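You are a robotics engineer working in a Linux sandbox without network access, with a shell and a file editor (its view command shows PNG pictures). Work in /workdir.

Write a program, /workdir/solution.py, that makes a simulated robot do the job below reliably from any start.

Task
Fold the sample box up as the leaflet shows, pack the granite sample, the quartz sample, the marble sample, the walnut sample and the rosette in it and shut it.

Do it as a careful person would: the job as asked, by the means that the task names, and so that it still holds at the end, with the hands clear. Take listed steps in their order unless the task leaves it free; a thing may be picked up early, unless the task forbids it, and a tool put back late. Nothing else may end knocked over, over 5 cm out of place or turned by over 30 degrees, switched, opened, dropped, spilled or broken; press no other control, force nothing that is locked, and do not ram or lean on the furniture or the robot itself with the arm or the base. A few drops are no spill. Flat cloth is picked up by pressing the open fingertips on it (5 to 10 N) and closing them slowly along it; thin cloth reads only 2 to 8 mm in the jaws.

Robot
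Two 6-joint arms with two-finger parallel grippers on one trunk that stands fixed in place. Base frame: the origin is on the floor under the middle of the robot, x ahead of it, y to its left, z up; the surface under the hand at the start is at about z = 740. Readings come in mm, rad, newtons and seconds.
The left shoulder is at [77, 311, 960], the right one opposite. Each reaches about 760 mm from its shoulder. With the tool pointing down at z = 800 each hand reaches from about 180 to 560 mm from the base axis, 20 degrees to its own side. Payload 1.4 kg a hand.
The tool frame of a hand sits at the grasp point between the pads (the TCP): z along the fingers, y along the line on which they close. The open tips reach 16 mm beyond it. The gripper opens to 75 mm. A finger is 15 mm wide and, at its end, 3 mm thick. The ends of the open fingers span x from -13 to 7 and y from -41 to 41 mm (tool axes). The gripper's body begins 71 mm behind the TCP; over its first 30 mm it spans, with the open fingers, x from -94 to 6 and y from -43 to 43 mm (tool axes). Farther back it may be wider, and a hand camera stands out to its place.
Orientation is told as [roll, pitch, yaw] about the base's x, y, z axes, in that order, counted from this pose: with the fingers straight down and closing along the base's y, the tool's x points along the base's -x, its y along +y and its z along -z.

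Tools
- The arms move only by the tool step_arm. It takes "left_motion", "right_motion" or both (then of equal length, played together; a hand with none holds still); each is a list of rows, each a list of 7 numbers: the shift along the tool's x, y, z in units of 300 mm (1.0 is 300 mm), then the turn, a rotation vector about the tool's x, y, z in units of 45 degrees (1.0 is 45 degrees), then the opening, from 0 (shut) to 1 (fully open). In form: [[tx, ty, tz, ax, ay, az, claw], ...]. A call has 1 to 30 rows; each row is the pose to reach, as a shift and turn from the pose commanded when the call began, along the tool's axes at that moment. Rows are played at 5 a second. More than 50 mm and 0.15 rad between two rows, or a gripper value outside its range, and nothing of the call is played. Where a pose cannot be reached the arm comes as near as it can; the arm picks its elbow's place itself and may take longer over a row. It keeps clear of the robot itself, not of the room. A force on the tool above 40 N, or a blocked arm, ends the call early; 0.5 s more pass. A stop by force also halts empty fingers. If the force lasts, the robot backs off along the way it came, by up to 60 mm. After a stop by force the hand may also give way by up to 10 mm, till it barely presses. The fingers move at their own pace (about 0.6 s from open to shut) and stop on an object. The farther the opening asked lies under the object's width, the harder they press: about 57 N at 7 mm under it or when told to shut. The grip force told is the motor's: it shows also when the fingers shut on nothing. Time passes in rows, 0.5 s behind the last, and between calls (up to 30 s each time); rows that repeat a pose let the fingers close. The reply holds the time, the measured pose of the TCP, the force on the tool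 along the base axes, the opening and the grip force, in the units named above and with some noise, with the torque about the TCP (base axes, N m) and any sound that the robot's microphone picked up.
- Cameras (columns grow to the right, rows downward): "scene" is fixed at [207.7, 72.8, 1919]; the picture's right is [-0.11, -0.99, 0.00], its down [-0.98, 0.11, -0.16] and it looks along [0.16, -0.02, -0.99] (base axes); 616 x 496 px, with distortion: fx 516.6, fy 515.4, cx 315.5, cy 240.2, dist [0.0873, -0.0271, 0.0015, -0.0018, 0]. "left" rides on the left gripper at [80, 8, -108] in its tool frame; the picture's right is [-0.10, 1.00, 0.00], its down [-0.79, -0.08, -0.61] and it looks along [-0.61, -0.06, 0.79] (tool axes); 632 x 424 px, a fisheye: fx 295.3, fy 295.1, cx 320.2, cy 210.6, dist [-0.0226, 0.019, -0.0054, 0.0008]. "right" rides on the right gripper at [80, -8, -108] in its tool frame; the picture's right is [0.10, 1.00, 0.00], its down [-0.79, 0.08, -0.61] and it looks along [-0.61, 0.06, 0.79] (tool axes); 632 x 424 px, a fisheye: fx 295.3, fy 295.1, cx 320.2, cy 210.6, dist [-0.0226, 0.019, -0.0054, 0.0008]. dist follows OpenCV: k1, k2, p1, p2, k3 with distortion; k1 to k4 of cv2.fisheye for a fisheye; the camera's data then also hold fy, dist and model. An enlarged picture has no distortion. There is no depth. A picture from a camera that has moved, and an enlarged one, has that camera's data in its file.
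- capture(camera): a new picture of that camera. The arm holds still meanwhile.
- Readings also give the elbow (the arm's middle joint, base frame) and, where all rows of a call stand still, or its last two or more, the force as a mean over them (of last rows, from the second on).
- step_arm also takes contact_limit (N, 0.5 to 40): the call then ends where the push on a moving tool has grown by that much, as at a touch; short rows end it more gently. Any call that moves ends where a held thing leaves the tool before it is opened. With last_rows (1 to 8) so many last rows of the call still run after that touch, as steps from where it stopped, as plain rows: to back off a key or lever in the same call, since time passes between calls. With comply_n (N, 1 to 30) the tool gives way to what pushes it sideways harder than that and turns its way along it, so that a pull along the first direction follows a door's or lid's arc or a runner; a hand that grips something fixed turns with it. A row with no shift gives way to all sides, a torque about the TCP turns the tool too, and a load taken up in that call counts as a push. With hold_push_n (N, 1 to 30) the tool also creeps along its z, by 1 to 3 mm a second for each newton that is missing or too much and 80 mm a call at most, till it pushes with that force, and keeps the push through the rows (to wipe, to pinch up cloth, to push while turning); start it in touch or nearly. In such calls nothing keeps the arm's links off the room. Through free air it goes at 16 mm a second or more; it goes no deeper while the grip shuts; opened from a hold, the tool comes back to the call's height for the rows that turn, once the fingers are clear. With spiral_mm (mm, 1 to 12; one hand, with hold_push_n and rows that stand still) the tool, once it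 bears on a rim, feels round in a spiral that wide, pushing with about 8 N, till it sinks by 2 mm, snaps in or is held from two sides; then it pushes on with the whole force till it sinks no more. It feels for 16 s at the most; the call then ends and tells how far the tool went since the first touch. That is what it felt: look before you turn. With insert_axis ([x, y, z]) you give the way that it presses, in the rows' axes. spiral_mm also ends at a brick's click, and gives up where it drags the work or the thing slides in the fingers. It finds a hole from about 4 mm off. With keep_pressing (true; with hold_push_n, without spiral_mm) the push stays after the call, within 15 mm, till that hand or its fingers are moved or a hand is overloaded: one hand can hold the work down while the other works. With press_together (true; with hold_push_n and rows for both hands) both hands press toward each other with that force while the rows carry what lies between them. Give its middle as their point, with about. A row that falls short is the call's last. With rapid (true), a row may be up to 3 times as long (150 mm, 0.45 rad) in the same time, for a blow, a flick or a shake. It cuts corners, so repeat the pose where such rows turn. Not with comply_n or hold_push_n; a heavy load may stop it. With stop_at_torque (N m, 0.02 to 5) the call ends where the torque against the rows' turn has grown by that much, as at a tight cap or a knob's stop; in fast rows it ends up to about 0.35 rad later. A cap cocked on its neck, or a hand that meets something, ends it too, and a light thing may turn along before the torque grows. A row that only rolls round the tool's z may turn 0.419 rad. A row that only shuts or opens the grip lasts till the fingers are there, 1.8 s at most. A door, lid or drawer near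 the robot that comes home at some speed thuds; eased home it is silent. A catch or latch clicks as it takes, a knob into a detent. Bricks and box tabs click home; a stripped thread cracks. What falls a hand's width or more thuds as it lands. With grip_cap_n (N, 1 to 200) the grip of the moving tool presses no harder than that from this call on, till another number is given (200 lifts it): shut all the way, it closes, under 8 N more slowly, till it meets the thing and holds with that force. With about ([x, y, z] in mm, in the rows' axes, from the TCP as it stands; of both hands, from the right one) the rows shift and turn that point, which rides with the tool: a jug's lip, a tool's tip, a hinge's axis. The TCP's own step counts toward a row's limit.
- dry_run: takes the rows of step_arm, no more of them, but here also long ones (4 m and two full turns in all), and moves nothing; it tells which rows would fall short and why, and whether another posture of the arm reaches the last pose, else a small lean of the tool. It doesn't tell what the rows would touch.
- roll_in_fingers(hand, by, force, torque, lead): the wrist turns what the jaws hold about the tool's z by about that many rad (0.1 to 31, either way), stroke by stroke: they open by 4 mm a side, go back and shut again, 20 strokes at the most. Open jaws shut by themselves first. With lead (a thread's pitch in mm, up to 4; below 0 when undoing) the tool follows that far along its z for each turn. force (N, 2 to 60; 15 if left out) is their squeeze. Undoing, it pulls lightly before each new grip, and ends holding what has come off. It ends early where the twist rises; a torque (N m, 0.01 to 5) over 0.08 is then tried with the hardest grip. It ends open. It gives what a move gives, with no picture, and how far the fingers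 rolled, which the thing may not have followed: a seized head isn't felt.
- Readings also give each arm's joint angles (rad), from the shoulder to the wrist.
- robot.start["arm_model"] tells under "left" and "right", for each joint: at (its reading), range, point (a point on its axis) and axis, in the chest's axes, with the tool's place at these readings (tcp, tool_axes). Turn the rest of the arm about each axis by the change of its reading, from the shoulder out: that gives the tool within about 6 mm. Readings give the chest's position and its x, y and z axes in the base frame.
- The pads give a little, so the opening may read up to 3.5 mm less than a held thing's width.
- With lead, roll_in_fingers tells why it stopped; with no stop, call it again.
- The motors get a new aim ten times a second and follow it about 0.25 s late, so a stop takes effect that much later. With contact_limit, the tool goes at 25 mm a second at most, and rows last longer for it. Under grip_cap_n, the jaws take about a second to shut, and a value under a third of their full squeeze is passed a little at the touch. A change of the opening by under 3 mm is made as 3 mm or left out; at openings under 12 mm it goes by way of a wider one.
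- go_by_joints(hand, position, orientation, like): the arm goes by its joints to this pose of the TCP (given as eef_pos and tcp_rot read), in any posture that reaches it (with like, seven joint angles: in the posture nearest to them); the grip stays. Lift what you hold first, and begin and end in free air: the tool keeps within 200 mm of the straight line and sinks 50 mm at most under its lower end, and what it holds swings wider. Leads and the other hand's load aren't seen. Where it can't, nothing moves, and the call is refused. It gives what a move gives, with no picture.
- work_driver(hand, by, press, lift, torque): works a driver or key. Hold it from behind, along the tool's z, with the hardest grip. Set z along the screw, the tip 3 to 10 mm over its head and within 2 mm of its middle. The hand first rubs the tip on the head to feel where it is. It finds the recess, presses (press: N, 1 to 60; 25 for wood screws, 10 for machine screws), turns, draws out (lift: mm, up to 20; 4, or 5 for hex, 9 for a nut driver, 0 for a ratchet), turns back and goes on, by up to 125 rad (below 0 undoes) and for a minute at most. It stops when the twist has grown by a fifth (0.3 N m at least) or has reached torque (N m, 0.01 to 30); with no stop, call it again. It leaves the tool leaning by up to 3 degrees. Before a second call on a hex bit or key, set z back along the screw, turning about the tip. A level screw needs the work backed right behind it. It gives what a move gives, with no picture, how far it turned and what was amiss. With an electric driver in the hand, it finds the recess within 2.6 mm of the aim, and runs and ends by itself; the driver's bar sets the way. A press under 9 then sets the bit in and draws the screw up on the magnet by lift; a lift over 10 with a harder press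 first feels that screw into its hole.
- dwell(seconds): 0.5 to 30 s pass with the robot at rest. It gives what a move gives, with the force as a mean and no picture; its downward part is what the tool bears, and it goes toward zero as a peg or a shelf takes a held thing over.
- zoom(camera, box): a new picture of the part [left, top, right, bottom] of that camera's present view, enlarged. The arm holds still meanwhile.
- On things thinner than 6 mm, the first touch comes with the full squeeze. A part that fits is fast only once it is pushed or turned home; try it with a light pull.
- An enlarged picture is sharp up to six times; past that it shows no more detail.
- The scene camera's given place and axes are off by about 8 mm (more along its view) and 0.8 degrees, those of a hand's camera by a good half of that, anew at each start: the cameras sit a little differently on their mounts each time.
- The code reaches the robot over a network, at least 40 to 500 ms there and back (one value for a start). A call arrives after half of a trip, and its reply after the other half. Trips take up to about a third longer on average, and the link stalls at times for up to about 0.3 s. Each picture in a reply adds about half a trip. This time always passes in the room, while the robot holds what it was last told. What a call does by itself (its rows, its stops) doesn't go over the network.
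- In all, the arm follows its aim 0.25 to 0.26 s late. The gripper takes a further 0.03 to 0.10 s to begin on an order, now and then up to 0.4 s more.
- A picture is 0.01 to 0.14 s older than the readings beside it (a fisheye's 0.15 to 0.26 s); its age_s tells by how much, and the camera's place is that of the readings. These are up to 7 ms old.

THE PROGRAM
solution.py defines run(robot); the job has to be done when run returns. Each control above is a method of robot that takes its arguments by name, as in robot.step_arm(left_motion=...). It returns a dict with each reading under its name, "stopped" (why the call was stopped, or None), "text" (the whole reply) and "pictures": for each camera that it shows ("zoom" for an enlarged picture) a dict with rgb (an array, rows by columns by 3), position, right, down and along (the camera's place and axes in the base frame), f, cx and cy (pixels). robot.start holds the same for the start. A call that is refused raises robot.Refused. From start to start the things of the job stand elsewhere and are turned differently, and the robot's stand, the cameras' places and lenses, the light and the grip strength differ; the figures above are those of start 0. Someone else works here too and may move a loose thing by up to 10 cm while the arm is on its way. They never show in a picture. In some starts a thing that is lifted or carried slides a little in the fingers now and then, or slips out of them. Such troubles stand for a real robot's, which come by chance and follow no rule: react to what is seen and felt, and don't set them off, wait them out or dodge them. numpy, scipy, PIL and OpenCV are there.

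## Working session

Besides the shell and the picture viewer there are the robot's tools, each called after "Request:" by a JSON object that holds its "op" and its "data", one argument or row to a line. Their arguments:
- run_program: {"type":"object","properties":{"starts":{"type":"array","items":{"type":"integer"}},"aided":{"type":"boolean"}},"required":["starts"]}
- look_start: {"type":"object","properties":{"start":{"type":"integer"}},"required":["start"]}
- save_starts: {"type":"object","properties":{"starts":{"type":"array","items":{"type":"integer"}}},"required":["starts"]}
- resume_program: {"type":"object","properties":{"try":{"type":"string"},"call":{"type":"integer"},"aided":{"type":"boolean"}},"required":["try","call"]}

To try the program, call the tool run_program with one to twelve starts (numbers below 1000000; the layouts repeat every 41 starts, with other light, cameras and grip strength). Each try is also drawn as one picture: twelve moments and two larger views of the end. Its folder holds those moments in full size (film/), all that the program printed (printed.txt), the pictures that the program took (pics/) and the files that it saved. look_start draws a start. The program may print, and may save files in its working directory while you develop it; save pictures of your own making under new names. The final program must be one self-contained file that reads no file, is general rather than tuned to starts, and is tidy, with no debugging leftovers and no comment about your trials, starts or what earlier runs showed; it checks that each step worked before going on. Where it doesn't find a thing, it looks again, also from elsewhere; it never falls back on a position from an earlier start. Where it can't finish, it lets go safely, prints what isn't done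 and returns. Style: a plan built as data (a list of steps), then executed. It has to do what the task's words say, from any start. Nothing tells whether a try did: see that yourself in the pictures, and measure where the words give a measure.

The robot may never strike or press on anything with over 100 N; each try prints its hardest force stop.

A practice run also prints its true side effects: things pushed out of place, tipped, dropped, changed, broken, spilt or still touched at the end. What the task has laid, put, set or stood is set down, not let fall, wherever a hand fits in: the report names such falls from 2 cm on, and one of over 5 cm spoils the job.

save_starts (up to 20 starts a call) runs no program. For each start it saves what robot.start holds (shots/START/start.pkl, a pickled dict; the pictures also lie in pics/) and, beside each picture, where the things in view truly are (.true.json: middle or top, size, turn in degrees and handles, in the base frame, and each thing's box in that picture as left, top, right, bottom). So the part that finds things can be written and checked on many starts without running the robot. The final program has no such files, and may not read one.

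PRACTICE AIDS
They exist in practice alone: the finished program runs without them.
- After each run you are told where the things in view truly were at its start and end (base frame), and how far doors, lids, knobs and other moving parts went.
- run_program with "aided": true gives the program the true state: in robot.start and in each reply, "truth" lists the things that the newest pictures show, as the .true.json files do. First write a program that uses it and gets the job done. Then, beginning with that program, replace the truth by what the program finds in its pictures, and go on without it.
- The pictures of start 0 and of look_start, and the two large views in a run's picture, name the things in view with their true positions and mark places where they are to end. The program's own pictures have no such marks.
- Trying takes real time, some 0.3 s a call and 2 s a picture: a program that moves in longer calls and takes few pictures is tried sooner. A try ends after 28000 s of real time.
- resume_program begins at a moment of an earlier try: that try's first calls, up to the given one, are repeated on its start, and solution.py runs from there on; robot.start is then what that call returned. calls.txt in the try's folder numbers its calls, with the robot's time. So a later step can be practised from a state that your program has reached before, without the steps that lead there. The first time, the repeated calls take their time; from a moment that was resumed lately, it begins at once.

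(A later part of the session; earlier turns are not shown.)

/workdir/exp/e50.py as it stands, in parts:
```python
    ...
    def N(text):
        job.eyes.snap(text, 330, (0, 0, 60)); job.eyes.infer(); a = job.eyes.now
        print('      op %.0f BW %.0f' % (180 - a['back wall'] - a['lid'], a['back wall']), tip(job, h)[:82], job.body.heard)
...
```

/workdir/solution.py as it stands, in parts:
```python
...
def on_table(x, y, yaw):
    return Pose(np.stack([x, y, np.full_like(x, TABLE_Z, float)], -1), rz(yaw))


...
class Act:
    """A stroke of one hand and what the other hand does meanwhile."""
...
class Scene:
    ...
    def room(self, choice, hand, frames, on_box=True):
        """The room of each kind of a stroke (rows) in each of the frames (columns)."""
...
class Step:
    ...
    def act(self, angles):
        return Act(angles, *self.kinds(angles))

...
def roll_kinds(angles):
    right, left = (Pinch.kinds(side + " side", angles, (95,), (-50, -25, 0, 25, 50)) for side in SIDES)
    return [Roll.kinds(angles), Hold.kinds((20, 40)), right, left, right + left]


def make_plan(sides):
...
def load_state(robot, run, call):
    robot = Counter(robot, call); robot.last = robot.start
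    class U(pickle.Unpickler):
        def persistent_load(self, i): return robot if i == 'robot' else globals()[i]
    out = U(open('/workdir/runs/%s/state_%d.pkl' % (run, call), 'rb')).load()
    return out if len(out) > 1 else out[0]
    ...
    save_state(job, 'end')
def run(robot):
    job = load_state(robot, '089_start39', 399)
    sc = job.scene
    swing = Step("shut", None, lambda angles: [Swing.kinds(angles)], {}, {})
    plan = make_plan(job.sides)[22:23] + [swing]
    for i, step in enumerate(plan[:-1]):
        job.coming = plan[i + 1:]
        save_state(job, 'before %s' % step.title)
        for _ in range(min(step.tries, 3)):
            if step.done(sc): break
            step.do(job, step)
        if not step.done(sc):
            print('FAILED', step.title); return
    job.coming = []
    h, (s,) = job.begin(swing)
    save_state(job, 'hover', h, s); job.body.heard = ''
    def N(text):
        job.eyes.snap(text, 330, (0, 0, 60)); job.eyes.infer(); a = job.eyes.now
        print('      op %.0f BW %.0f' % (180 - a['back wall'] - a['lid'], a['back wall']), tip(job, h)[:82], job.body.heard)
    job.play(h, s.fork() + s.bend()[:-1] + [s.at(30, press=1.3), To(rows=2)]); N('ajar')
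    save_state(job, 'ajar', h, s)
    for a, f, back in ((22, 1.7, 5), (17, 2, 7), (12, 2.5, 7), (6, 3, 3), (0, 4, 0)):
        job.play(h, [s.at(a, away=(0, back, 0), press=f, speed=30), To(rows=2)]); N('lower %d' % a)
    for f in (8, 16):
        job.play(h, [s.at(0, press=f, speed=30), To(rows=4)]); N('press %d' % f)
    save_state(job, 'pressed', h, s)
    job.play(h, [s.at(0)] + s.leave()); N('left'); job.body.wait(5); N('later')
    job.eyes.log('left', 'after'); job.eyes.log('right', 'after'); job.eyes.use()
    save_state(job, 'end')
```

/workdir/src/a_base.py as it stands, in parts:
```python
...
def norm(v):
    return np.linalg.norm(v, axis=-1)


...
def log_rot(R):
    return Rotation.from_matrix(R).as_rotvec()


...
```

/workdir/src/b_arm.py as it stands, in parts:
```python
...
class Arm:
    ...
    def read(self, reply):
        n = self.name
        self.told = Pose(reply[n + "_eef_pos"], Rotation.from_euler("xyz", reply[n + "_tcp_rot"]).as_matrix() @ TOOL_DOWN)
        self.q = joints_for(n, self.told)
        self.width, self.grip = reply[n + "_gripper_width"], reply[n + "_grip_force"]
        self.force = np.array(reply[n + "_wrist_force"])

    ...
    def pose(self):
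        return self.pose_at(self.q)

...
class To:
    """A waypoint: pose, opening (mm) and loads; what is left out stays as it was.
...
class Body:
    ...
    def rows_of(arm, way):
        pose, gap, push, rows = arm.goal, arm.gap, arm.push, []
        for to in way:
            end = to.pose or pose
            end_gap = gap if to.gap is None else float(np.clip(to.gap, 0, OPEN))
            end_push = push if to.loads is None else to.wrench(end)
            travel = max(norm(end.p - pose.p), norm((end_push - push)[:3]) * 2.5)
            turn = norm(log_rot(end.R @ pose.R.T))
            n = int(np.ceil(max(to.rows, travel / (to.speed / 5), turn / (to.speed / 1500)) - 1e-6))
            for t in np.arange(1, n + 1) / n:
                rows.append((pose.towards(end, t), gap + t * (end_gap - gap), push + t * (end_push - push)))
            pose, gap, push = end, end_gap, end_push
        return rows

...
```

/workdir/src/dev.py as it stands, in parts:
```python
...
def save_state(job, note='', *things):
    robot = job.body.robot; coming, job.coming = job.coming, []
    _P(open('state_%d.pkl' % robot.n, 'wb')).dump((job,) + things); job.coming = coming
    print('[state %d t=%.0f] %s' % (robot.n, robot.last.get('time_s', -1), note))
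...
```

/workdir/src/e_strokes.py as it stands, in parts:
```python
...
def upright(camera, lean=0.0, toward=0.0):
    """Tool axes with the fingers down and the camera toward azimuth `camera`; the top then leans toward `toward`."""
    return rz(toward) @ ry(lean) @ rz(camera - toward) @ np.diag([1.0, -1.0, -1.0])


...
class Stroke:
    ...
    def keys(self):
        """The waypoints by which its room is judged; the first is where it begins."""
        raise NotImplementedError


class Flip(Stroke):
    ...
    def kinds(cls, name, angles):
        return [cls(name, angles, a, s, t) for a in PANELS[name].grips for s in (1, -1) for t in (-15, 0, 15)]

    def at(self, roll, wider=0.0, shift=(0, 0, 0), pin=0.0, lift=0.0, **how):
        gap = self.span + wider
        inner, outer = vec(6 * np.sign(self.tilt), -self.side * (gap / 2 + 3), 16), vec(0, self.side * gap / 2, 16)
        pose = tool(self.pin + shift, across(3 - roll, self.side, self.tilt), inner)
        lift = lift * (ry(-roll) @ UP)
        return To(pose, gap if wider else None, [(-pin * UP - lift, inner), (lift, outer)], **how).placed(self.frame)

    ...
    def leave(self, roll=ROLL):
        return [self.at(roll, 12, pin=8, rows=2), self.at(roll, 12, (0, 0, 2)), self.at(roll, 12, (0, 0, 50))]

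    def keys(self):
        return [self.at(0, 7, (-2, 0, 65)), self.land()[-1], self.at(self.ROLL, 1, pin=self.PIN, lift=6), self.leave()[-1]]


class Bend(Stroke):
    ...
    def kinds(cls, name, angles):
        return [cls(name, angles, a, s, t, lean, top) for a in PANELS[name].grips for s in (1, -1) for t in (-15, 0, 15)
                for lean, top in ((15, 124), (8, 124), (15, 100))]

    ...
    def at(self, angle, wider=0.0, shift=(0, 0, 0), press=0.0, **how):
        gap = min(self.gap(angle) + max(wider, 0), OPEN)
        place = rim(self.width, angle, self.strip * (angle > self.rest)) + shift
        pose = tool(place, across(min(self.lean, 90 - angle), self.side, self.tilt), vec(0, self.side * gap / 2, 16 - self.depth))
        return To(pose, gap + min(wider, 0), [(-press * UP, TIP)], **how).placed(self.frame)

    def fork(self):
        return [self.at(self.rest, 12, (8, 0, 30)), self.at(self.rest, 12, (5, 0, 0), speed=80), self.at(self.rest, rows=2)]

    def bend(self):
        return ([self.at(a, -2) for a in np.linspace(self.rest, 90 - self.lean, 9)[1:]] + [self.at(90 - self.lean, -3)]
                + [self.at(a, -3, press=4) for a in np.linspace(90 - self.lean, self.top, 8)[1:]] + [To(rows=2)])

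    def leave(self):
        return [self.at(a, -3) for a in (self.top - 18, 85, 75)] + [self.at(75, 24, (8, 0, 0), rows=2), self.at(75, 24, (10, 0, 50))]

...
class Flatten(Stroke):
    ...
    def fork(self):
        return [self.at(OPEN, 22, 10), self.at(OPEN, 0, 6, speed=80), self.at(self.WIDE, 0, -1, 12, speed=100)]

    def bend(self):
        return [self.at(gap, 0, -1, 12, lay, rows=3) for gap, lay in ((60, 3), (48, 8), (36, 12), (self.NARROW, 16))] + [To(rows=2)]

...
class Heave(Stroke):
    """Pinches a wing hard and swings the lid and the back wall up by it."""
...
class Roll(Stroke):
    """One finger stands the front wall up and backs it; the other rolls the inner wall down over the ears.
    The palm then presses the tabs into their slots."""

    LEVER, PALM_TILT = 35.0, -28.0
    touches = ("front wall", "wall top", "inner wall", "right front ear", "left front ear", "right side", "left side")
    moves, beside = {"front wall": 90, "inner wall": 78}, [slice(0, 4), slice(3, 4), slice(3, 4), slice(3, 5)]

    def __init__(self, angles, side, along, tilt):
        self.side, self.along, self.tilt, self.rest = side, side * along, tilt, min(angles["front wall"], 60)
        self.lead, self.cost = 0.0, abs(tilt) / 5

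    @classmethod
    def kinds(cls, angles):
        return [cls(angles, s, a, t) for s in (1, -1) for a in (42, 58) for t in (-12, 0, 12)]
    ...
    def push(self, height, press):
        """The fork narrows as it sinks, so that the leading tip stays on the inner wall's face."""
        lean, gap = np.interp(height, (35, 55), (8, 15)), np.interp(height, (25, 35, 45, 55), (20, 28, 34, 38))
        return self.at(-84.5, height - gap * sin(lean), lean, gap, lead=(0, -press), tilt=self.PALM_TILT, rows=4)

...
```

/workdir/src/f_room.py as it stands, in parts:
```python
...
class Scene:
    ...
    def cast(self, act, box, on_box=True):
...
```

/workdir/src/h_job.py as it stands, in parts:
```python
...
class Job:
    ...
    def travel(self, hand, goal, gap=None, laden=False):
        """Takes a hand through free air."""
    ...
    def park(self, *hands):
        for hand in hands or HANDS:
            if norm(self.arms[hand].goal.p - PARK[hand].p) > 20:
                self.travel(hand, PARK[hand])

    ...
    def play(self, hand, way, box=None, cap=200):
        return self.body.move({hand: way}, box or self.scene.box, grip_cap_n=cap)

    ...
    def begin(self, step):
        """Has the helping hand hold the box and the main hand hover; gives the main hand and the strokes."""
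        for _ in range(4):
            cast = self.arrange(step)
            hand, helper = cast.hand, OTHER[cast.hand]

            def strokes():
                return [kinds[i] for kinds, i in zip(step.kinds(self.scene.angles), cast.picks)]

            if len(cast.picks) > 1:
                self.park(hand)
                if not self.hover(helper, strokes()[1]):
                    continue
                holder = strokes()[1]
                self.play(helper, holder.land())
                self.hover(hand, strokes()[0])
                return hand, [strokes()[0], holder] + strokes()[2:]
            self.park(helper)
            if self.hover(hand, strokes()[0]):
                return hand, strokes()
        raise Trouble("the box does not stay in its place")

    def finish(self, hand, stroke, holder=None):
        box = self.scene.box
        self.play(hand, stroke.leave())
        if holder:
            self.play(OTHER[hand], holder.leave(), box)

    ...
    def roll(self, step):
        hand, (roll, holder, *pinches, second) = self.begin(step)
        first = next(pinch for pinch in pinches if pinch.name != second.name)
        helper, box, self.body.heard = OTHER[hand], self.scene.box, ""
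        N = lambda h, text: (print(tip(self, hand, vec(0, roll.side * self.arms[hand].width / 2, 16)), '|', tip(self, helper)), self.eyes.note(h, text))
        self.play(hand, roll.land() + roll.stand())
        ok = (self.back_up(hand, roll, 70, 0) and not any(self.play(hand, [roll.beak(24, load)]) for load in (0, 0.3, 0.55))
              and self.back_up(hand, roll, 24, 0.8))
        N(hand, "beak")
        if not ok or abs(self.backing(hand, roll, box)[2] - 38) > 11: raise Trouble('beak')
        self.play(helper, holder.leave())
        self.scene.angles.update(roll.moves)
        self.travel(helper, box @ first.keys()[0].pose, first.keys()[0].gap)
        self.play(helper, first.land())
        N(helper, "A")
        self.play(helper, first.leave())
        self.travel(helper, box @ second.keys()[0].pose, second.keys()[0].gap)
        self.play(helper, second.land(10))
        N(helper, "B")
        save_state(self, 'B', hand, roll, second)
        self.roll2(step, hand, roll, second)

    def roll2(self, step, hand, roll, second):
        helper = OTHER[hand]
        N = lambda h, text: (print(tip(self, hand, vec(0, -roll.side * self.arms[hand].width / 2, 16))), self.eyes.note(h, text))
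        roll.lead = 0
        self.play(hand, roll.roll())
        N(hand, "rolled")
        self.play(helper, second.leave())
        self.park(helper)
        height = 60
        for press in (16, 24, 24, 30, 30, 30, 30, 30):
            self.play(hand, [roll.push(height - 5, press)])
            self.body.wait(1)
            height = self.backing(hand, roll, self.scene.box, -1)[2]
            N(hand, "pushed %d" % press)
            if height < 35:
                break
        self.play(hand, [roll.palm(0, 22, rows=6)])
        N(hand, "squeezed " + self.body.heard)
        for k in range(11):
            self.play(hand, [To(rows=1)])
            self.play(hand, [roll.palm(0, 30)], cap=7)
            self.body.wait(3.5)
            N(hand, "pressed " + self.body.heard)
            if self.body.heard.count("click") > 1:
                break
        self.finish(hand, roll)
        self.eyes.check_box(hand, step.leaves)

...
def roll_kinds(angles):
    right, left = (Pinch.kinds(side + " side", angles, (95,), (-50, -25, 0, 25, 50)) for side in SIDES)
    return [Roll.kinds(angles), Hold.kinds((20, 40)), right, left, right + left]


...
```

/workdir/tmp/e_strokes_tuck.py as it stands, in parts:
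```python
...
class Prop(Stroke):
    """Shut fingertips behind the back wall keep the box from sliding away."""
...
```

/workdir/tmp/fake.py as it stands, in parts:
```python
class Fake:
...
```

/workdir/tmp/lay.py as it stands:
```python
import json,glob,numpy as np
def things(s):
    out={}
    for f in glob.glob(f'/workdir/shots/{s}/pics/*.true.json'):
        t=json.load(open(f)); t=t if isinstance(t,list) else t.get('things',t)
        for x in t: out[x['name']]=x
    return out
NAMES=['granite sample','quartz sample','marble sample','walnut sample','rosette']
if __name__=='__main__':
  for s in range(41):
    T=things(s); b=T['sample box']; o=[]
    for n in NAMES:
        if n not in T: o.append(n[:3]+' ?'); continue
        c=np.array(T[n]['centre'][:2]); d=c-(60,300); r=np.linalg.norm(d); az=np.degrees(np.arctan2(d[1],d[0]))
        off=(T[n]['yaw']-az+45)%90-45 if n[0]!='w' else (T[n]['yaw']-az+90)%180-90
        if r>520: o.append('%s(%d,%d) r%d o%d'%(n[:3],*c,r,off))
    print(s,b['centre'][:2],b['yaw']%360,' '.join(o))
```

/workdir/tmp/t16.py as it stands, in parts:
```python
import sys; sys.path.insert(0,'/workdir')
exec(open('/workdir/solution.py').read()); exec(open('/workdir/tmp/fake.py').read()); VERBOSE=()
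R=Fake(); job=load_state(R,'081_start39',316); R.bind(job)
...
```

```bash
cd /workdir && cut -c1-200 runs/091_start39/printed.txt | head -40; echo; grep -A1 "rolled\|pushed\|squeezed" runs/084_start39/printed.txt | cut -c1-200 | head -30
```

```text
[state 399 t=991] before roll the inner wall in
70 0 lead 0.0 l tip [-58.3 -87.7  37.9] goal [-58.  -84.3  39.4] F [-0.  -6.1  0.7] w 71.2 g 1 off 27/0.10
70 0 lead 2.9755524306461214 l tip [-58.4 -84.8  34.8] goal [-58.  -81.3  39.4] F [-0.9 -3.7 -2.8] w 71.2 g 1 off 29/0.09
24 0.8 lead 2.9755524306461214 l tip [-57.6 -78.6  41.3] goal [-58.  -81.3  39.5] F [-1.5  1.4  4.4] w 25.0 g 2 off 72/0.24
24 0.8 lead -1.354167142261122 l tip [-59.1 -82.9  41.3] goal [-58.  -85.6  39.6] F [0.4 0.6 6. ] w 24.8 g 3 off 74/0.25
l tip [-59.1 -82.9  41.3] goal [-58.  -85.6  39.6] F [0.4 0.6 6. ] w 24.8 g 3 off 74/0.25 | r tip [ 5.2 17.8  1.4] goal [-5.4 20.   4.5] F [ 0.8  0.4 21.7] w 0.0 g 42 off 67/0.23
#419 left beak: box [396, -187, 741] y210 t0 LFE=106 IW=62 FW=93 BW=38 RS=65 RBE=73 LS=65 LBE=71
l tip [-57.4 -83.2  41. ] goal [-58.  -85.6  39.6] F [0.2 0.8 5.8] w 24.8 g 3 off 73/0.24 | r tip [-91.5  25.   31.7] goal [-93.8  25.   32.4] F [-4.7  1.8 -0.4] w 2.9 g 39 off 4/0.01
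#423 right A: box [394, -191, 741] y209 t0 LS=92 LFE=90 WT=3 LBE=89 IW=66 FW=89 BW=36 RFE=103 LW=96
l tip [-57.4 -84.8  39.2] goal [-58.  -85.6  39.6] F [-1.4 -0.1  6.4] w 24.8 g 2 off 71/0.24 | r tip [98.7  0.3 29.7] goal [93.8 -0.  32.4] F [4.5 2.5 9.9] w 2.6 g 54 off 10/0.03
#427 right B: box [396, -191, 741] y210 t0 RS=92 LFE=89 WT=4 FW=87 IW=80 RFE=90 RBE=90 LS=77 BW=36
[state 427 t=-1] B
l tip [-59.  -42.9  67.3] goal [-58.  -46.2  62.3] F [ 2.1 -6.   9.9] w 49.2 g 2 off 79/0.23
#429 left rolled: box [396, -191, 741] y210 t0 RS=92 LFE=99 WT=4 IW=70 FW=90 RFE=90 RBE=89 LS=73 BW=36
l tip [-54.5 -42.   55.8] goal [-58.  -47.1  55.1] F [ 0.  -1.2 13.3] w 39.5 g 4 off 106/0.32
#434 left pushed 16: box [396, -191, 741] y210 t0 LFE=102 WT=4 IW=89 FW=91 LS=79 RFE=93 LBE=71 RS=78 BW=36
l tip [-54.9 -43.7  52.8] goal [-58.  -48.5  50.9] F [-1.3  0.4 15.5] w 37.8 g 8 off 113/0.34
#437 left pushed 24: box [396, -191, 741] y210 t0 LFE=101 WT=3 IW=95 FW=90 LS=81 RFE=91 LBE=73 RS=79 BW=36
l tip [-54.6 -45.4  49.4] goal [-58.  -49.8  47.9] F [-1.   0.8 15.2] w 36.2 g 8 off 115/0.34
#440 left pushed 24: box [396, -191, 741] y210 t0 LFE=99 WT=3 IW=101 FW=89 LS=83 RFE=90 LBE=76 RS=80 BW=36
  <441 step_arm of 4 rows: stopped in row 4 (left hand): the held thing left the tool; the commanded p | >
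l tip [-63.1 -39.   54.3] goal [-63.3 -38.9  54.9] F [-1.4  2.3  1.3] w 34.3 g 0 off 1/0.00
#443 left pushed 30: box [403, -194, 741] y208 t0 LFE=89 WT=6 IW=104 FW=88 LS=81 RFE=89 LBE=73 RS=81 BW=34
  <444 step_arm of 5 rows: stopped in row 5 (left hand): the arm was blocked (hand on something outsid | >
l tip [-63.7 -38.5  54.2] goal [-63.9 -38.4  54.5] F [-1.7  0.4  2.1] w 34.3 g 1 off 0/0.00
#446 left pushed 30: box [402, -195, 741] y207 t0 LFE=89 WT=6 IW=104 FW=88 LS=82 RFE=89 LBE=72 RS=82 BW=32
  <447 step_arm of 6 rows: stopped in row 6 (left hand): the arm was blocked (hand on something outsid | >
l tip [-62.8 -38.2  52.5] goal [-63.3 -37.9  53.3] F [-0.9 -0.2  1.3] w 34.3 g 1 off 1/0.01
#449 left pushed 30: box [400, -196, 741] y207 t0 LFE=89 WT=6 IW=106 FW=88 LS=82 RFE=89 LBE=72 RS=82 BW=31
  <450 step_arm of 6 rows: stopped in row 6 (left hand): the arm was blocked (hand on something outsid | >
l tip [-63.2 -37.8  51.6] goal [-63.4 -37.5  51.9] F [-1.2 -0.1  0.5] w 34.3 g 1 off 0/0.00
#452 left pushed 30: box [398, -197, 741] y207 t0 LFE=89 WT=6 IW=107 FW=89 LS=82 RFE=89 LBE=72 RS=82 BW=30
  <453 step_arm of 6 rows: stopped in row 6 (left hand): the arm was blocked (hand on something outsid | >
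l tip [-64.9 -36.2  52.2] goal [-65.  -36.   52.5] F [-1.  -0.2  0.7] w 34.3 g 1 off 0/0.00
#455 left pushed 30: box [398, -198, 741] y206 t0 LFE=89 WT=6 IW=106 FW=88 LS=82 RFE=89 LBE=72 RS=82 BW=30
l tip [-60.5 -51.8  39.6] goal [-58.  -67.7  16.7] F [-2.1 -1.6 23.2] w 19.7 g 45 off 124/0.31
#457 left squeezed : box [397, -199, 741] y207 t0 LFE=90 WT=14 IW=116 FW=90 LS=83 RFE=90 LBE=72 RS=83 BW=27
l tip [-60.1 -52.7  39. ] goal [-58.  -68.2  16.7] F [-0.5  3.2 25.8] w 18.8 g 7 off 131/0.33
#461 left pressed : box [397, -199, 742] y207 t0 LFE=90 WT=15 IW=120 FW=90 LS=85 RFE=90 LBE=72 RS=85 BW=24
l tip [-61.  -56.6  38.9] goal [-58.  -70.   16.7] F [-0.1  1.7 25.8] w 15.1 g 8 off 130/0.32

#389 left rolled: box [407, -155, 741] y209 t0 RS=92 LFE=98 WT=4 IW=71 FW=90 RBE=91 RFE=90 LS=74 BW=35
l tip [-54.1 -43.   55.2] goal [-58.  -47.   55.2] F [-0.8  0.7 13.2] w 39.8 g 3 off 105/0.33
#394 left pushed 16: box [407, -155, 741] y209 t0 LFE=101 WT=5 IW=89 FW=91 LS=79 RFE=92 LBE=68 RS=79 BW=30
l tip [-54.5 -44.2  51.3] goal [-58.  -48.6  50.4] F [-0.3  0.4 14.7] w 37.9 g 6 off 113/0.35
#397 left pushed 24: box [407, -155, 741] y209 t0 LFE=100 WT=4 IW=96 FW=91 LS=82 RFE=91 LBE=67 RS=79 BW=26
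l tip [-54.7 -46.1  47.1] goal [-58.  -50.   46.4] F [-0.1 -0.  16.4] w 36.1 g 7 off 115/0.35
#400 left pushed 24: box [407, -155, 741] y209 t0 LFE=98 WT=4 IW=104 FW=90 LS=84 RFE=90 LBE=67 RS=80 BW=21
l tip [-54.9 -49.9  37.6] goal [-58.  -52.6  42.1] F [-0.4  2.4 15.6] w 32.8 g 3 off 118/0.37
#403 left pushed 30: box [407, -155, 741] y209 t0 LFE=90 WT=14 IW=112 FW=90 LS=83 RFE=90 LBE=63 RS=83 BW=19
l tip [-54.3 -56.1  29.5] goal [-58.  -58.5  32.6] F [-0.3  0.1 19.7] w 26.6 g 7 off 127/0.38
#406 left pushed 30: box [407, -155, 741] y209 t0 LFE=90 WT=25 IW=115 FW=89 LS=85 RFE=90 RS=85 LBE=63 BW=14
l tip [-57.2 -63.7  27.5] goal [-58.  -69.1  16.7] F [-0.1 -6.7 24.8] w 16.9 g 40 off 104/0.22
#408 left squeezed : box [407, -155, 741] y209 t0 LFE=90 WT=43 IW=118 FW=90 LS=87 RFE=90 RS=87 LBE=63 BW=11
l tip [-57.4 -72.8  24.9] goal [-58.  -73.1  16.7] F [ 1.9  0.9 26.7] w 8.9 g 9 off 111/0.23
```

```bash
cd /workdir && awk '/^def upright/,/^class Flip/' src/e_strokes.py; awk '/^class Shove/,/^class Roll/' src/e_strokes.py; sed -n 1,150p src/f_room.py
```

```text
def upright(camera, lean=0.0, toward=0.0):
    """Tool axes with the fingers down and the camera toward azimuth `camera`; the top then leans toward `toward`."""
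    return rz(toward) @ ry(lean) @ rz(camera - toward) @ np.diag([1.0, -1.0, -1.0])


def across(lean, side, tilt):
    """Tool axes for fingers that close across a crease. The top leans outward by `lean` and toward the camera,
    which is on `side`, by `tilt`."""
    return ry(lean) @ rx(-tilt * side) @ upright(90 * side)


def tool(at, R, point=TIP):
    """The pose that has `point` of the tool at `at`."""
    return Pose(at - R @ point, R)


def rim(width, angle, strip=0.0):
    """The lower edge of a panel's free rim in its crease's frame; a strip behind the crease turns half as far."""
    return vec(0, 0, CARD / 2) + ry(-angle) @ vec(width, 0, -CARD / 2) + (ry(-angle / 2) - np.eye(3)) @ vec(strip, 0, 0)


class Stroke:
    hands = HANDS
    touches = ()      # the panels that it is meant to touch
    moves = {}        # the angles to which it takes panels
    beside = [slice(None)]    # the keys that it is at during each stroke of the other hand
    cost = 0.0        # how much less it is liked than the plainest of its kind
    farthest = 900.0  # how far from the shoulder the arm is firm enough for it

    def keys(self):
        """The waypoints by which its room is judged; the first is where it begins."""
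        raise NotImplementedError


class Flip(Stroke):
class Shove(Stroke):
    """Shut fingertips reach behind one end of the raised back wall and push it toward the holding hand."""

    TOP, PUSH = 95.0, 4.5
    touches = ("back wall", "lid", "right back ear", "left back ear", "right lid wing", "left lid wing")
    moves = {"back wall": TOP, "lid": 3}

    def __init__(self, angles, end, behind, lean, camera):
        self.end, self.rest, self.behind, self.lean, self.camera = end, angles["back wall"], behind, lean, camera
        self.cost = abs(lean - 50) / 3 + abs(behind) / 10

    @classmethod
    def kinds(cls, angles):
        return [cls(angles, *how) for how in product((1, -1), (-15, 0, 15), (42, 50), (-90, 90))]

    def at(self, angle, clear=0.0, out=0.0, push=0.0, **how):
        along, normal = vec(0, cos(angle), sin(angle)), vec(0, -sin(angle), cos(angle))
        place = vec(self.end * (80 + out), 81.6, 1.5) + 42 * along - (7 + clear) * normal + UP * max(out - 45, 0) * 1.5
        toward = 90 - self.end * (90 - np.interp(angle, (50, 105), (self.behind, 45)))
        R = upright(toward + self.end * self.camera, np.interp(angle, (50, 105), (self.lean, 30)), toward)
        return To(tool(place, R), 0, [(push * (normal - vec(0.7 * self.end, 0, 0)), TIP)], **how)

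    def fork(self):
        return [self.at(self.rest, 8, 45), self.at(self.rest, 8, speed=80)]

    def bend(self, top=TOP, push=PUSH):
        return [self.at(a, push=np.interp(a, (self.rest, 70, top), (0, 2.5, push)), speed=80) for a in np.linspace(self.rest, top, 8)] + [To(rows=2)]

    def leave(self):
        return [self.at(90, push=2), self.at(60), self.at(55, 10), self.at(55, 10, 45), self.at(55, 10, 80)]

    def keys(self):
        return [self.at(self.rest, 8, 80)] + self.fork() + self.bend()[-2:-1]


class Pinch(Stroke):
    """Pinches a side from above at an angle, to carry the box or to set the side upright."""

    def __init__(self, name, angles, along, side, tilt, angle):
        self.frame, self.side, self.tilt = PANELS[name].frame(along), side, tilt
        self.name, self.rest, self.angle = name, angles[name], max(angle, min(angles[name], 90))
        self.touches = (name, *(n for n in PANELS if PANELS[n].parent == name))
        self.cost = abs(tilt) / 3 + abs(along) / 30 + abs(self.angle - self.rest) / 8

    @classmethod
    def kinds(cls, name, angles, upright, places=(-50, 0, 50)):
        return [cls(name, angles, *how) for how in product(places, (1, -1), (-15, 0, 15, 30), upright)]

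    def at(self, angle=None, gap=0.0, out=0.0, press=0.0, **how):
        place = vec(0, 0, CARD / 2 + out) + ry(-(angle or self.angle)) @ vec(47, 0, 0)
        return To(tool(place, across(90 - self.angle, self.side, self.tilt), vec(0, 0, 0)), gap, [(-press * UP, TIP)], **how).placed(self.frame)

    def land(self, press=0.0):
        return [self.at(self.rest, 44, speed=100), self.at(gap=6, rows=4), self.at(), self.at(press=press, rows=3)]

    def leave(self):
        slack = (self.rest + self.angle) / 2
        return [self.at(rows=2), self.at(slack, 44, rows=3), self.at(slack, 44, 60)]

    def keys(self):
        return [self.at(self.rest, 44, 60), self.at(self.rest, 44), self.at()]


class Roll(Stroke):


# -------------------------------------------------------------------- room
# Room is counted in mm; a degree that a joint has left counts as two.

HAND_BALLS = np.array([(-44, 0, -105, 48), (85, 0, -120, 26), (40, 0, -112, 26), (-15, 0, -35, 24), (-62, 0, -52, 32),
                       (-85, 52, -70, 22), (-85, -52, -70, 22), (-5, 48, -62, 22), (-5, -48, -62, 22)], float)
BALL_RADII = np.r_[HAND_BALLS[:, 3], 44, 46, 53, 40, 45, 68]
CHEST = vec(-60, -410, 845), vec(172, 410, 918)
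LEAFLET = vec(0, -210, -150), vec(297, 210, 0)    # in its own frame: x up the board, z out of its face
SAMPLE_RADIUS = 40.0
TIGHT, ROOMY = 3.0, 25.0
HOME = vec(400, -30, 225)                         # where both hands reach the box best: x, y, yaw


def balls(hand, q):
    """The middles of balls that cover the hand and the forearm."""
    points, axes = joint_axes(hand, q)
    elbow, wrist, knuckle = (points[..., i, :] for i in (2, 3, 4))
    links = [knuckle - 56 * axes[..., 4, :], knuckle, wrist + (knuckle - wrist) / 6] + [wrist + k * (elbow - wrist) for k in (0.33, 0.6, 0.9)]
    return np.concatenate([tool_at(hand, q).spread(HAND_BALLS[:, :3]), np.stack(links, -2)], -2)


def outside(points, low, high):
    d = np.maximum(low - points, points - high)
    return norm(np.maximum(d, 0)) + np.minimum(d.max(-1), 0)


def apart(a, b):
    """The gap between two arms' balls."""
    return (norm(a[..., :, None, :] - b[..., None, :, :]) - BALL_RADII[:, None] - BALL_RADII).min((-1, -2))


def off_hand(points, gap):
    """How far points, given in the tool's frame, lie from the hand."""
    x, y, z = points[..., 0], np.abs(points[..., 1]), points[..., 2]
    flare, thick = np.interp(z, (-52, -35, 16), (-98, -57, -6)), np.interp(z, (-55, -12, 16), (25, 8, 3))
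    finger = np.max([x - 6, 0.7 * (flare - x), z - 16, -71 - z, gap / 2 - y, y - gap / 2 - thick], 0)
    wrist = np.maximum(np.hypot(x + 44, y) - 40, np.abs(z + 160) - 60)
    return np.min([finger, wrist, outside(points, vec(-94, -43, -101), vec(6, 43, -71)),
                   outside(points, vec(0, -32, -130), vec(102, 32, -92))], 0)


class Choice:
    """The kinds of one stroke, with the room that each has among the panels at these sets of angles."""

    def __init__(self, strokes, *states):
        self.strokes, self.first = strokes, strokes[0]
        keys = [s.keys() for s in strokes]
        self.poses = Pose.stack([Pose.stack([k.pose for k in way]) for way in keys])
        self.pushes = np.array([[k.wrench(k.pose) for k in way] for way in keys]).reshape(len(keys), -1, 2, 3)
        self.gaps = np.array([[k.gap or 0.0 for k in way] for way in keys])
        self.cost = np.array([s.cost for s in strokes])
        card = {}
        for touches in {s.touches for s in strokes}:
            points = np.concatenate([np.zeros((0, 3))] + [card_points(angles, touches) for angles in states])
            card[touches] = np.r_[points[points[:, 2] > 6], [(0, 0, -999)]]
        camera = self.poses.spread(np.array([(102, y, -92) for y in (-32, 32)]))[..., 2].min((1, 2))
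        self.clear = np.minimum(2 * camera - 10, [10 + 3 * off_hand(self.poses[i].inv().spread(card[s.touches]), self.gaps[i, :, None]).min()
                                                  for i, s in enumerate(strokes)])


class Act:
    """A stroke of one hand and what the other hand does meanwhile."""

    def __init__(self, angles, main, *helping):
        moved = {**angles, **main[0].moves}
        self.choices = [Choice(main, angles)] + [Choice(strokes, angles, moved) for strokes in helping]


class Cast:
    """A hand for an act, and which kind of each of its strokes to take."""

    def __init__(self, score=-99.0, room=-99.0, hand=None, picks=()):
        self.score, self.room, self.hand, self.picks = score, room, hand, picks


class Scene:
    """What is known of the table and the things on it."""

    def __init__(self, arms):
        self.arms = arms
        self.edge = self.leaflet = self.box = None
        self.angles = dict.fromkeys(PANELS, 0.0)
        self.samples, self.packed = {}, {}    # poses on the table, and in the frame of the box

    def off_furniture(self, points):
        return np.minimum(outside(points, *CHEST), outside(self.leaflet.inv() @ points, *LEAFLET))

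    def off_samples(self, points, without=()):
        """The level distance from the samples on the table, for points that are low enough to meet them."""
        gaps = [norm(points[..., :2] - place.p[:2]) - SAMPLE_RADIUS for name, place in self.samples.items() if name not in without]
        return np.where(points[..., 2] < TABLE_Z + 35, np.min(gaps + [np.full(points.shape[:-1], 999.0)], 0), 999.0)

    def box_room(self, boxes):
        points = boxes.spread(card_points(self.angles)[::3])
        return np.minimum(np.min([self.off_furniture(points), self.off_samples(points), points[..., 0] - 125], (0, -1)),
                          boxes.p[..., 0] - self.edge - 45)

    def aims(self, hand, poses, pushes):
        """The joint angles that are commanded for the tool to exert these wrenches at these poses."""
        q = joints_for(hand, poses)
        return q - self.arms[hand].offset + GIVE * joint_torques(hand, q, pushes.reshape(q.shape))

    def swept(self, choice, hand, box, picks):
        """The arm's balls at each key, both where it is and where it aims."""
        poses = box @ choice.poses[picks]
        return balls(hand, np.stack([joints_for(hand, poses), self.aims(hand, poses, choice.pushes[picks] @ box.R.T)], -2))

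    def arm_room(self, hand, q):
        return np.minimum(2 * joint_room(q - self.arms[hand].offset), (self.off_furniture(balls(hand, q)) - BALL_RADII).min(-1))

    def room(self, choice, hand, frames, on_box=True):
        """The room of each kind of a stroke (rows) in each of the frames (columns)."""
        room = np.full((len(choice.strokes), len(frames.p)), -50.0)
        for i in np.flatnonzero(choice.clear > 0) if hand in choice.first.hands else ():
            poses = frames[:, None] @ choice.poses[i]
            q = joints_for(hand, poses)
            room[i] = 2 * joint_room(q).min(1)
            near = room[i] > 0
            if not near.any():
                continue
            poses, q = poses[near], q[near]
            loaded = self.aims(hand, poses, choice.pushes[i] @ np.swapaxes(frames.R[near, None], -1, -2))
            rooms = [self.arm_room(hand, q), 2 * joint_room(loaded) + 6,
                     choice.first.farthest + 20 - norm((poses.p - SHOULDER[hand])[..., :2])]
            if on_box:
                rooms += [np.where(poses.p[..., 2] < TABLE_Z + 30, poses.p[..., 0] - self.edge - choice.gaps[i] / 2, 99),
                          self.off_samples(poses.p) - choice.gaps[i] / 2 + 15]
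            room[i, near] = np.minimum(np.min(rooms, (0, 2)), choice.clear[i])
        return np.minimum(room, ROOMY)

    def promise(self, act, boxes):
        """The best score that the act's main stroke has with the box at each of these poses."""
        main = act.choices[0]
        return np.max([np.where(r > TIGHT, r - main.cost[:, None], -50) for r in (self.room(main, h, boxes) for h in HANDS)], (0, 1))

    def cast(self, act, box, on_box=True):
        best, main = Cast(), act.choices[0]
        for hand in HANDS:
            other, room = OTHER[hand], self.room(main, hand, box[None], on_box)[:, 0]
            order = [i for i in np.argsort(main.cost - room)[:8] if room[i] > 0]
            helping = []
            for choice in act.choices[1:] if order else ():
                own = self.room(choice, other, box[None])[:, 0]
                able = np.flatnonzero(own >= min(own.max(), 0.1))
                helping.append((able, own[able], choice.cost[able], self.swept(choice, other, box, able)))
            for i in order:
                body, picks, least, cost = self.swept(main, hand, box, i), [i], room[i], main.cost[i]
                for (able, own, costs, others), keys in zip(helping, main.first.beside) if least - cost > best.score else ():
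```

```bash
cd /workdir && python3 - <<'E'
s=open('src/e_strokes.py').read()
s=s.replace('''    def bend(self, top=TOP, push=PUSH):
        return [self.at(a, push=np.interp(a, (self.rest, 70, top), (0, 2.5, push)), speed=80) for a in np.linspace(self.rest, top, 8)] + [To(rows=2)]
''','''    def bend(self):
        way = np.linspace(self.rest, self.TOP, 8)
        return [self.at(a, push=np.interp(a, (self.rest, 70, 95), (0, 2.5, 4.5)), speed=80) for a in way] + [To(rows=2)]
''').replace("    TOP, PUSH = 95.0, 4.5\n","    TOP = 95.0\n")
s=s.replace('''        return [self.at(90, push=2), self.at(60), self.at(55, 10),''','''        return [self.at(self.TOP - 5, push=2), self.at(60), self.at(55, 10),''')
s=s.replace('''class Pinch(Stroke):''','''class Prop(Shove):
    """Holds the back wall steep, so that the back ears slide in along it while the sides come upright."""

    TOP = 76.0


class Pinch(Stroke):''')
s=s.replace("slice(3, 4), slice(3, 5)]","slice(3, 4), slice(3, 5), slice(4, 7)]")
open('src/e_strokes.py','w').write(s)
s=open('src/h_job.py').read()
s=s.replace("right, left, right + left]","right, left, right + left, Prop.kinds(angles)]")
s=s.replace("(roll, holder, *pinches, second) =","(roll, holder, *pinches, second, prop) =")
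s=s.replace("""        save_state(self, 'B', hand, roll, second)
        self.roll2(step, hand, roll, second)

    def roll2(self, step, hand, roll, second):""","""        save_state(self, 'B', hand, roll, second, prop)
        self.roll2(step, hand, roll, second, prop)

    def roll2(self, step, hand, roll, second, prop):""")
s=s.replace("""        self.park(helper)
        height = 60
        for press in (16, 24, 24, 30, 30, 30, 30, 30):
            self.play(hand, [roll.push(height - 5, press)])
""","""        self.travel(helper, self.scene.box @ prop.keys()[0].pose, 0)
        self.play(helper, prop.fork() + prop.bend())
        N(helper, "propped")
        save_state(self, 'propped', hand, roll, second, prop)
        height = 60
        for press in (16, 24, 24, 30, 30, 30, 30, 30):
            self.play(hand, [roll.push(height - 5, press), To(rows=2)])
""")
s=s.replace("for k in range(11):","for k in range(16):").replace("""        self.finish(hand, roll)
""","""        self.play(helper, prop.leave())
        self.finish(hand, roll)
""")
open('src/h_job.py','w').write(s)
s=open('src/b_arm.py').read()
s=s.replace('''            travel = max(norm(end.p - pose.p), norm((end_push - push)[:3]) * 2.5)
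            turn = norm(log_rot(end.R @ pose.R.T))
            n = int(np.ceil(max(to.rows, travel / (to.speed / 5), turn / (to.speed / 1500)) - 1e-6))
''','''            travel, turn = norm(end.p - pose.p), norm(log_rot(end.R @ pose.R.T))
            loading = norm(end_push[:3]) - norm(push[:3])
            n = int(np.ceil(max(to.rows, travel / (to.speed / 5), turn / (to.speed / 1500), loading / 3, -loading / 8) - 1e-6))
''')
open('src/b_arm.py','w').write(s)
E
./mk.sh exp/e50.py; cat tmp/fake.py | head -60
```

```text
class Fake:
    Refused=Exception
    def __init__(s): s.start={}; s.cmd={}; s.w={}; s.log=False
    def bind(s,job):
        for h,a in job.arms.items(): s.cmd[h]=a.aim; s.w[h]=a.gap
    def reply(s):
        r={'stopped':None,'text':'','time_s':0}
        for h,P in s.cmd.items():
            r[h+'_eef_pos']=P.p; r[h+'_tcp_rot']=Rotation.from_matrix(P.R@TOOL_DOWN).as_euler('xyz'); r[h+'_gripper_width']=s.w[h]; r[h+'_grip_force']=0; r[h+'_wrist_force']=[0,0,0]
        return r
    def dwell(s,**k): return s.reply()
    def step_arm(s,**k):
        for h in HANDS:
            o=s.cmd[h]
            for row in k.get(h+'_motion',()):
                row=np.array(row); s.cmd[h]=o@Pose(row[:3]*300,rot(row[3:6]*np.pi/4)); s.w[h]=row[6]*75
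                if s.log: print(h,s.cmd[h].p,joints_for(h,s.cmd[h]),s.w[h])
        return s.reply()
```

```bash
cd /workdir && cat tmp/lib.py; cat > tmp/t17.py <<'E'
exec(open('/workdir/solution.py').read().replace("def run(","def run_("))
exec(open('/workdir/tmp/fake.py').read())
import time
job = load_state(Fake(), '089_start39', 399)
sc=job.scene; step=make_plan(job.sides)[22]
print(sc.box.p, sc.box.yaw(), sc.angles)
t=time.time(); act=step.act(sc.angles); print(time.time()-t)
for x,y,yaw in [(sc.box.p[0],sc.box.p[1],sc.box.yaw())]+[(x,y,w) for x in (340,390,440) for y in (-180,-100,-20) for w in (165,180,195,210,230)]:
    c=sc.cast(act,on_table(x,y,yaw)); print('%d %d %d: %.0f/%.0f %s'%(x,y,yaw,c.score,c.room,c.hand and c.hand[0]), end=' | ')
print(time.time()-t)
E
python3 tmp/t17.py; sed -n 150,215p src/f_room.py
```

```text
import glob,time,sys
sys.path.insert(0,'/workdir/tmp')
exec(''.join(open(f).read() for f in sorted(glob.glob('/workdir/src/[a-z]_*.py'))))
np.set_printoptions(precision=1, suppress=True, linewidth=220)
from lay import things
class FakeArm: offset=np.zeros(6)
def scene_of(s, edge=195, leaf=(639,-178,4)):
    T=things(s); sc=Scene({h:FakeArm for h in HANDS}); b=T['sample box']
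    sc.box=on_table(*b['centre'][:2], b['yaw']); sc.edge=edge
    sc.leaflet=Pose((leaf[0],leaf[1],TABLE_Z), rz(leaf[2])@ry(-60))
    sc.samples={n:on_table(*T[n]['centre'][:2],T[n]['yaw']) for n in SAMPLES if n in T}
    return sc
[402.8 -77.1 740. ] -135.4626596602432 {'floor': 0.0, 'front wall': 36.4, 'wall top': -0.1, 'inner wall': 52.7, 'back wall': 41.2, 'lid': -0.8, 'lid flap': 90.3, 'right side': 63.6, 'right front ear': 63.3, 'right back ear': 73.3, 'right lid wing': 94.7, 'left side': 65.2, 'left front ear': 62.6, 'left back ear': 71.2, 'left lid wing': 96.1}
0.5935423374176025
402 -77 -135: -99/-99 None | 340 -180 165: -99/-99 None | 340 -180 180: -99/-99 None | 340 -180 195: -59/-19 l | 340 -180 210: -99/-99 None | 340 -180 230: -99/-99 None | 340 -100 165: -99/-99 None | 340 -100 180: -49/-10 l | 340 -100 195: -99/-99 None | 340 -100 210: -99/-99 None | 340 -100 230: -99/-99 None | 340 -20 165: -90/-49 l | 340 -20 180: -94/-50 l | 340 -20 195: -99/-99 None | 340 -20 210: -99/-99 None | 340 -20 230: -99/-99 None | 390 -180 165: -99/-99 None | 390 -180 180: -99/-99 None | 390 -180 195: -43/-4 l | 390 -180 210: -46/-4 l | 390 -180 230: -99/-99 None | 390 -100 165: -99/-99 None | 390 -100 180: -99/-99 None | 390 -100 195: -44/-3 l | 390 -100 210: -43/-3 l | 390 -100 230: -99/-99 None | 390 -20 165: -99/-99 None | 390 -20 180: -53/-10 l | 390 -20 195: -45/-3 l | 390 -20 210: -99/-99 None | 390 -20 230: -99/-99 None | 440 -180 165: -99/-99 None | 440 -180 180: -99/-99 None | 440 -180 195: -42/-1 l | 440 -180 210: -99/-99 None | 440 -180 230: -99/-99 None | 440 -100 165: -99/-99 None | 440 -100 180: -99/-99 None | 440 -100 195: -99/-99 None | 440 -100 210: -95/-50 l | 440 -100 230: -99/-99 None | 440 -20 165: -99/-99 None | 440 -20 180: -99/-99 None | 440 -20 195: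 -93/-50 l | 440 -20 210: -93/-50 l | 440 -20 230: -99/-99 None | 4.461524248123169
                for (able, own, costs, others), keys in zip(helping, main.first.beside) if least - cost > best.score else ():
                    own = np.minimum(np.minimum(own, least), apart(others[:, :, None], body[keys]).min((1, 2, 3)) - 4)
                    j = np.argmax(np.where(own > TIGHT, own - costs / 2, own - 50))
                    picks, least, cost = picks + [able[j]], own[j], cost + costs[j] / 2
                score = least - cost - 30 * (least < TIGHT)
                if score > best.score and len(picks) == len(act.choices):
                    best = Cast(score, least, hand, picks)
        return best

    def sample_room(self, name, points):
        """How far a sample at these points would lie from everything else."""
        card = self.box @ card_points(self.angles)
        card = norm(points[..., None, :2] - card[card[:, 2] < TABLE_Z + 60, :2]).min(-1)
        return np.min([self.off_samples(points, (name,)), self.off_furniture(points + 20 * UP), card, points[..., 0] - self.edge], 0) - SAMPLE_RADIUS

    def sample_rooms(self, name, strokes, hand):
        """The room that each of these strokes has on a sample on the table."""
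        choice, place = Choice(strokes), self.samples[name]
        room = self.room(choice, hand, place[None], False)[:, 0]
        things = np.concatenate([self.box @ card_points(self.angles)] + [p @ sample_points(n) for n, p in self.samples.items() if n != name])
        for i in np.flatnonzero(room > 0):
            room[i] = min(room[i], 3 * off_hand((place @ choice.poses[i]).inv().spread(things), choice.gaps[i, :, None]).min())
        return room

    def grips(self, name):
        """The best way to take a sample and to set it down in the box, or None."""
        takes, puts = Take.kinds(name), Put.kinds(name)
        rooms = zip(takes, self.sample_rooms(name, takes, "left")), zip(puts, self.room(Choice(puts, self.angles), "left", self.box[None])[:, 0])
        pairs = [(min(a, 15) + min(b, 15) - take.cost, take, put) for (take, a), (put, b) in product(*rooms)
                 if take.tilt == put.tilt and a > TIGHT and b > 0]
        return max(pairs, key=lambda pair: pair[0])[1:] if pairs else None

    def sliding(self, name, least_y):
        """The hand and the slide that bring a sample nearest to where it is handy and beyond `least_y`, or None."""
        def awkward(p):
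            reach = norm((p - SHOULDER["left"])[..., :2])
            return np.maximum(np.abs(reach - 370) - 80, 0) + np.maximum(310 - p[..., 0], 0) + np.maximum(least_y - p[..., 1], 0)

        place, slides = self.samples[name], Slide.kinds(name)
        ways = place.p + np.array([place.R @ s.way * s.length for s in slides])[:, None] * np.linspace(0.2, 1, 5)[:, None]
        free = self.sample_room(name, ways).min(1) > min(0, self.sample_room(name, place.p) - 1)
        gain = awkward(place.p) - awkward(ways[:, -1]) - [s.cost for s in slides]
        able = np.flatnonzero(free & (gain > 0))
        options = [(gain[i] + min(room, 15), hand, slides[i]) for hand in HANDS if len(able)
                   for i, room in zip(able, self.sample_rooms(name, [slides[i] for i in able], hand)) if room > TIGHT]
        return max(options, key=lambda option: option[0])[1:] if options else None

    def handles(self):
        """The grips for carrying; a side that is set upright would press the back wall down with its ear."""
        upright = (0,) if self.angles["back wall"] > 12 else (78, 92)
        return [s for side in SIDES for s in Pinch.kinds(side + " side", self.angles, upright)]

    def carrying(self, act, wishes):
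        """How to carry the box to where the act, and if it can be the wished ones, have room: [(hand, handle, poses)]."""
        here = vec(*self.box.p[:2], self.box.yaw())
        cells = np.stack(np.meshgrid(30.0 * np.arange(-11, 12), 35.0 * np.arange(-12, 13), 15.0 * np.arange(24), indexing="ij"), -1) + here
        boxes, start = on_table(*np.moveaxis(cells, -1, 0)), (11, 12, 0)
        free = (np.abs(cells[..., 0] - 420) < 200) & (np.abs(cells[..., 1] + 50) < 330)
        free[[0, -1]] = free[:, [0, -1]] = False
        free[free] = self.box_room(boxes[free]) > min(12, self.box_room(self.box) - 1)
        free[start] = True
        handles = Choice(self.handles(), self.angles)
        handles.clear[[s.rest < 45 for s in handles.strokes]] = -1
        able = np.zeros((1 + 2 * len(handles.strokes), *free.shape), bool)
        able[0] = free
        able[1:, free] = np.concatenate([self.room(handles, h, boxes[free]) for h in HANDS]) > 8
```

```bash
cd /workdir && awk '/^class Heave/,/^class Shove/' src/e_strokes.py; cat > tmp/t17.py <<'E'
exec(open('/workdir/solution.py').read().replace("def run(","def run_("))
exec(open('/workdir/tmp/fake.py').read())
import time
job = load_state(Fake(), '089_start39', 399)
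sc=job.scene; A=sc.angles
class SP(Swing):
    moves={}
    def keys(self): return [self.at(self.start, 12, (55, -15, 45)), self.fork()[-1], self.at(110)]
base=roll_kinds(A)[:-1]
for name,k in (('none',None),('prop',Prop.kinds(A)),('heave',Heave.kinds(A)),('swing',SP.kinds(A))):
    act=Act(A,*(base+([k] if k else [])))
    print(name, act.choices[-1].clear.round().tolist()[:24] if k else '')
    for x,y,yaw in [(x,y,w) for x in (360,400,440) for y in (-180,-100,-20,60) for w in (165,180,195,210,230)]:
        c=sc.cast(act,on_table(x,y,yaw))
        if c.room>-5: print('%d %d %d: %.0f/%.0f'%(x,y,yaw,c.score,c.room), '(%.0f)'%sc.room(act.choices[-1],'right',on_table(x,y,yaw)[None]).max(), end=' | ')
    print()
E
python3 tmp/t17.py
```

```text
class Heave(Stroke):
    """Pinches a wing hard and swings the lid and the back wall up by it."""

    TOP = 78.0
    touches = ("back wall", "lid", "lid flap", "right lid wing", "left lid wing")
    moves = {"back wall": TOP, "lid": 0}

    def __init__(self, wing, angles, camera, tilt, slant):
        name = wing + " lid wing"
        self.sign, self.camera, self.tilt, self.slant = SIDES[wing], camera, tilt, slant
        self.rest, self.back, self.lid = angles[name], angles["back wall"], angles["lid"]
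        self.frame = PANELS[name].frame(self.sign * np.interp(tilt, (20, 60), (-25, 5)))
        self.cost = abs(tilt - 30) / 10 + abs(slant - 98) / 5

    @classmethod
    def kinds(cls, angles):
        grips = [(-1, 0), (-1, 20), (1, 15), (1, 30), (1, 45), (1, 60)]
        return [cls(w, angles, c, t, slant) for w in SIDES for c, t in grips for slant in (98, 106)]

    def at(self, back, lid, gap=0.0, out=0.0, pull=0.0, **how):
        R = across(90 - self.slant, self.sign * self.camera, self.tilt * self.camera)
        place = vec(0, 0, CARD / 2) + ry(-(self.rest if gap else self.slant)) @ vec(17, 0, 0)
        flat = self.frame @ tool(place - out * R[:, 2], R)
        hinge = flat.inv() @ vec(92 * self.sign, 132.6, 1.5)
        pose = fold({"back wall": back, "lid": lid})["lid"] @ flat
        return To(pose, gap, [(rx(back) @ UP * pull, hinge)], **how)

    def fork(self):
        start = self.back, self.lid
        return [self.at(*start, 40, 55), self.at(*start, 40, speed=100), self.at(*start, 3, rows=3), self.at(*start)]

    def bend(self):
        way = np.linspace((self.back, self.lid), (self.TOP, -7), 8)[1:]
        return [self.at(b, lid, pull=np.interp(b, (20, 80), (2, 4)), speed=120) for b, lid in way] + [To(rows=2)]

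    def leave(self):
        rest = 36
        return [self.at(rest + 15, -3, pull=1), self.at(rest, -3), self.at(rest, -3, 40, rows=3), self.at(rest, -3, 40, 55)]

    def keys(self):
        return self.fork()[:2] + self.bend()[3:7:3] + self.leave()[-1:]


class Shove(Stroke):
none 
360 -180 195: 3/12 (25) | 360 -100 180: -4/5 (25) | 360 -20 165: -4/6 (25) | 360 -20 180: -7/3 (25) | 360 60 165: -10/4 (9) | 360 60 180: -13/4 (5) | 400 -180 195: 6/16 (25) | 400 -180 210: 9/19 (25) | 400 -100 195: 6/18 (25) | 400 -100 210: 5/15 (25) | 400 -20 180: -4/5 (25) | 400 -20 195: 3/17 (25) | 440 -180 195: -1/8 (25) | 
prop [70.0, 5.0, 72.0, -18.0, 46.0, -9.0, 54.0, 2.0, 49.0, 7.0, 47.0, 24.0, 70.0, 1.0, 72.0, -18.0, 46.0, -8.0, 54.0, 6.0, 49.0, 7.0, 47.0, 24.0]
400 -180 195: -41/-2 (-2) | 400 -180 210: -7/4 (4) | 400 -100 195: -40/-0 (-0) | 400 -100 210: -7/4 (4) | 400 -20 195: -43/-2 (-2) | 440 -180 195: -42/-1 (-1) | 
heave [-13.0, -21.0, 128.0, 116.0, 44.0, 44.0, 123.0, 127.0, 162.0, 160.0, 231.0, 226.0, -15.0, -21.0, 128.0, 116.0, 44.0, 44.0, 121.0, 125.0, 158.0, 163.0, 232.0, 227.0]
360 -180 195: -7/3 (25) | 360 -100 180: -6/5 (25) | 360 -20 165: -41/1 (25) | 360 -20 180: -8/3 (25) | 360 60 165: -45/1 (17) | 360 60 180: -48/-3 (22) | 400 -180 195: -3/4 (25) | 400 -100 195: -3/10 (25) | 400 -20 180: -5/5 (25) | 400 -20 195: 1/17 (25) | 
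swing [140.0, 181.0, 126.0, 140.0, 170.0, 157.0, 131.0, 136.0, 146.0, 135.0, 136.0, 139.0, 130.0, 162.0, 112.0, 142.0, 178.0, 158.0, 127.0, 145.0, 143.0, 126.0, 140.0, 132.0]
360 -180 195: -5/7 (7) | 360 -100 180: -43/-1 (-1) | 360 -20 180: -44/-2 (-2) | 360 60 165: -47/-1 (-1) | 360 60 180: -46/-3 (-2) | 400 -180 195: 5/16 (25) | 400 -180 210: 9/19 (25) | 400 -100 195: 4/18 (25) | 400 -100 210: 5/15 (25) | 400 -20 195: 1/17 (23) | 440 -180 195: -1/8 (25) | 
```

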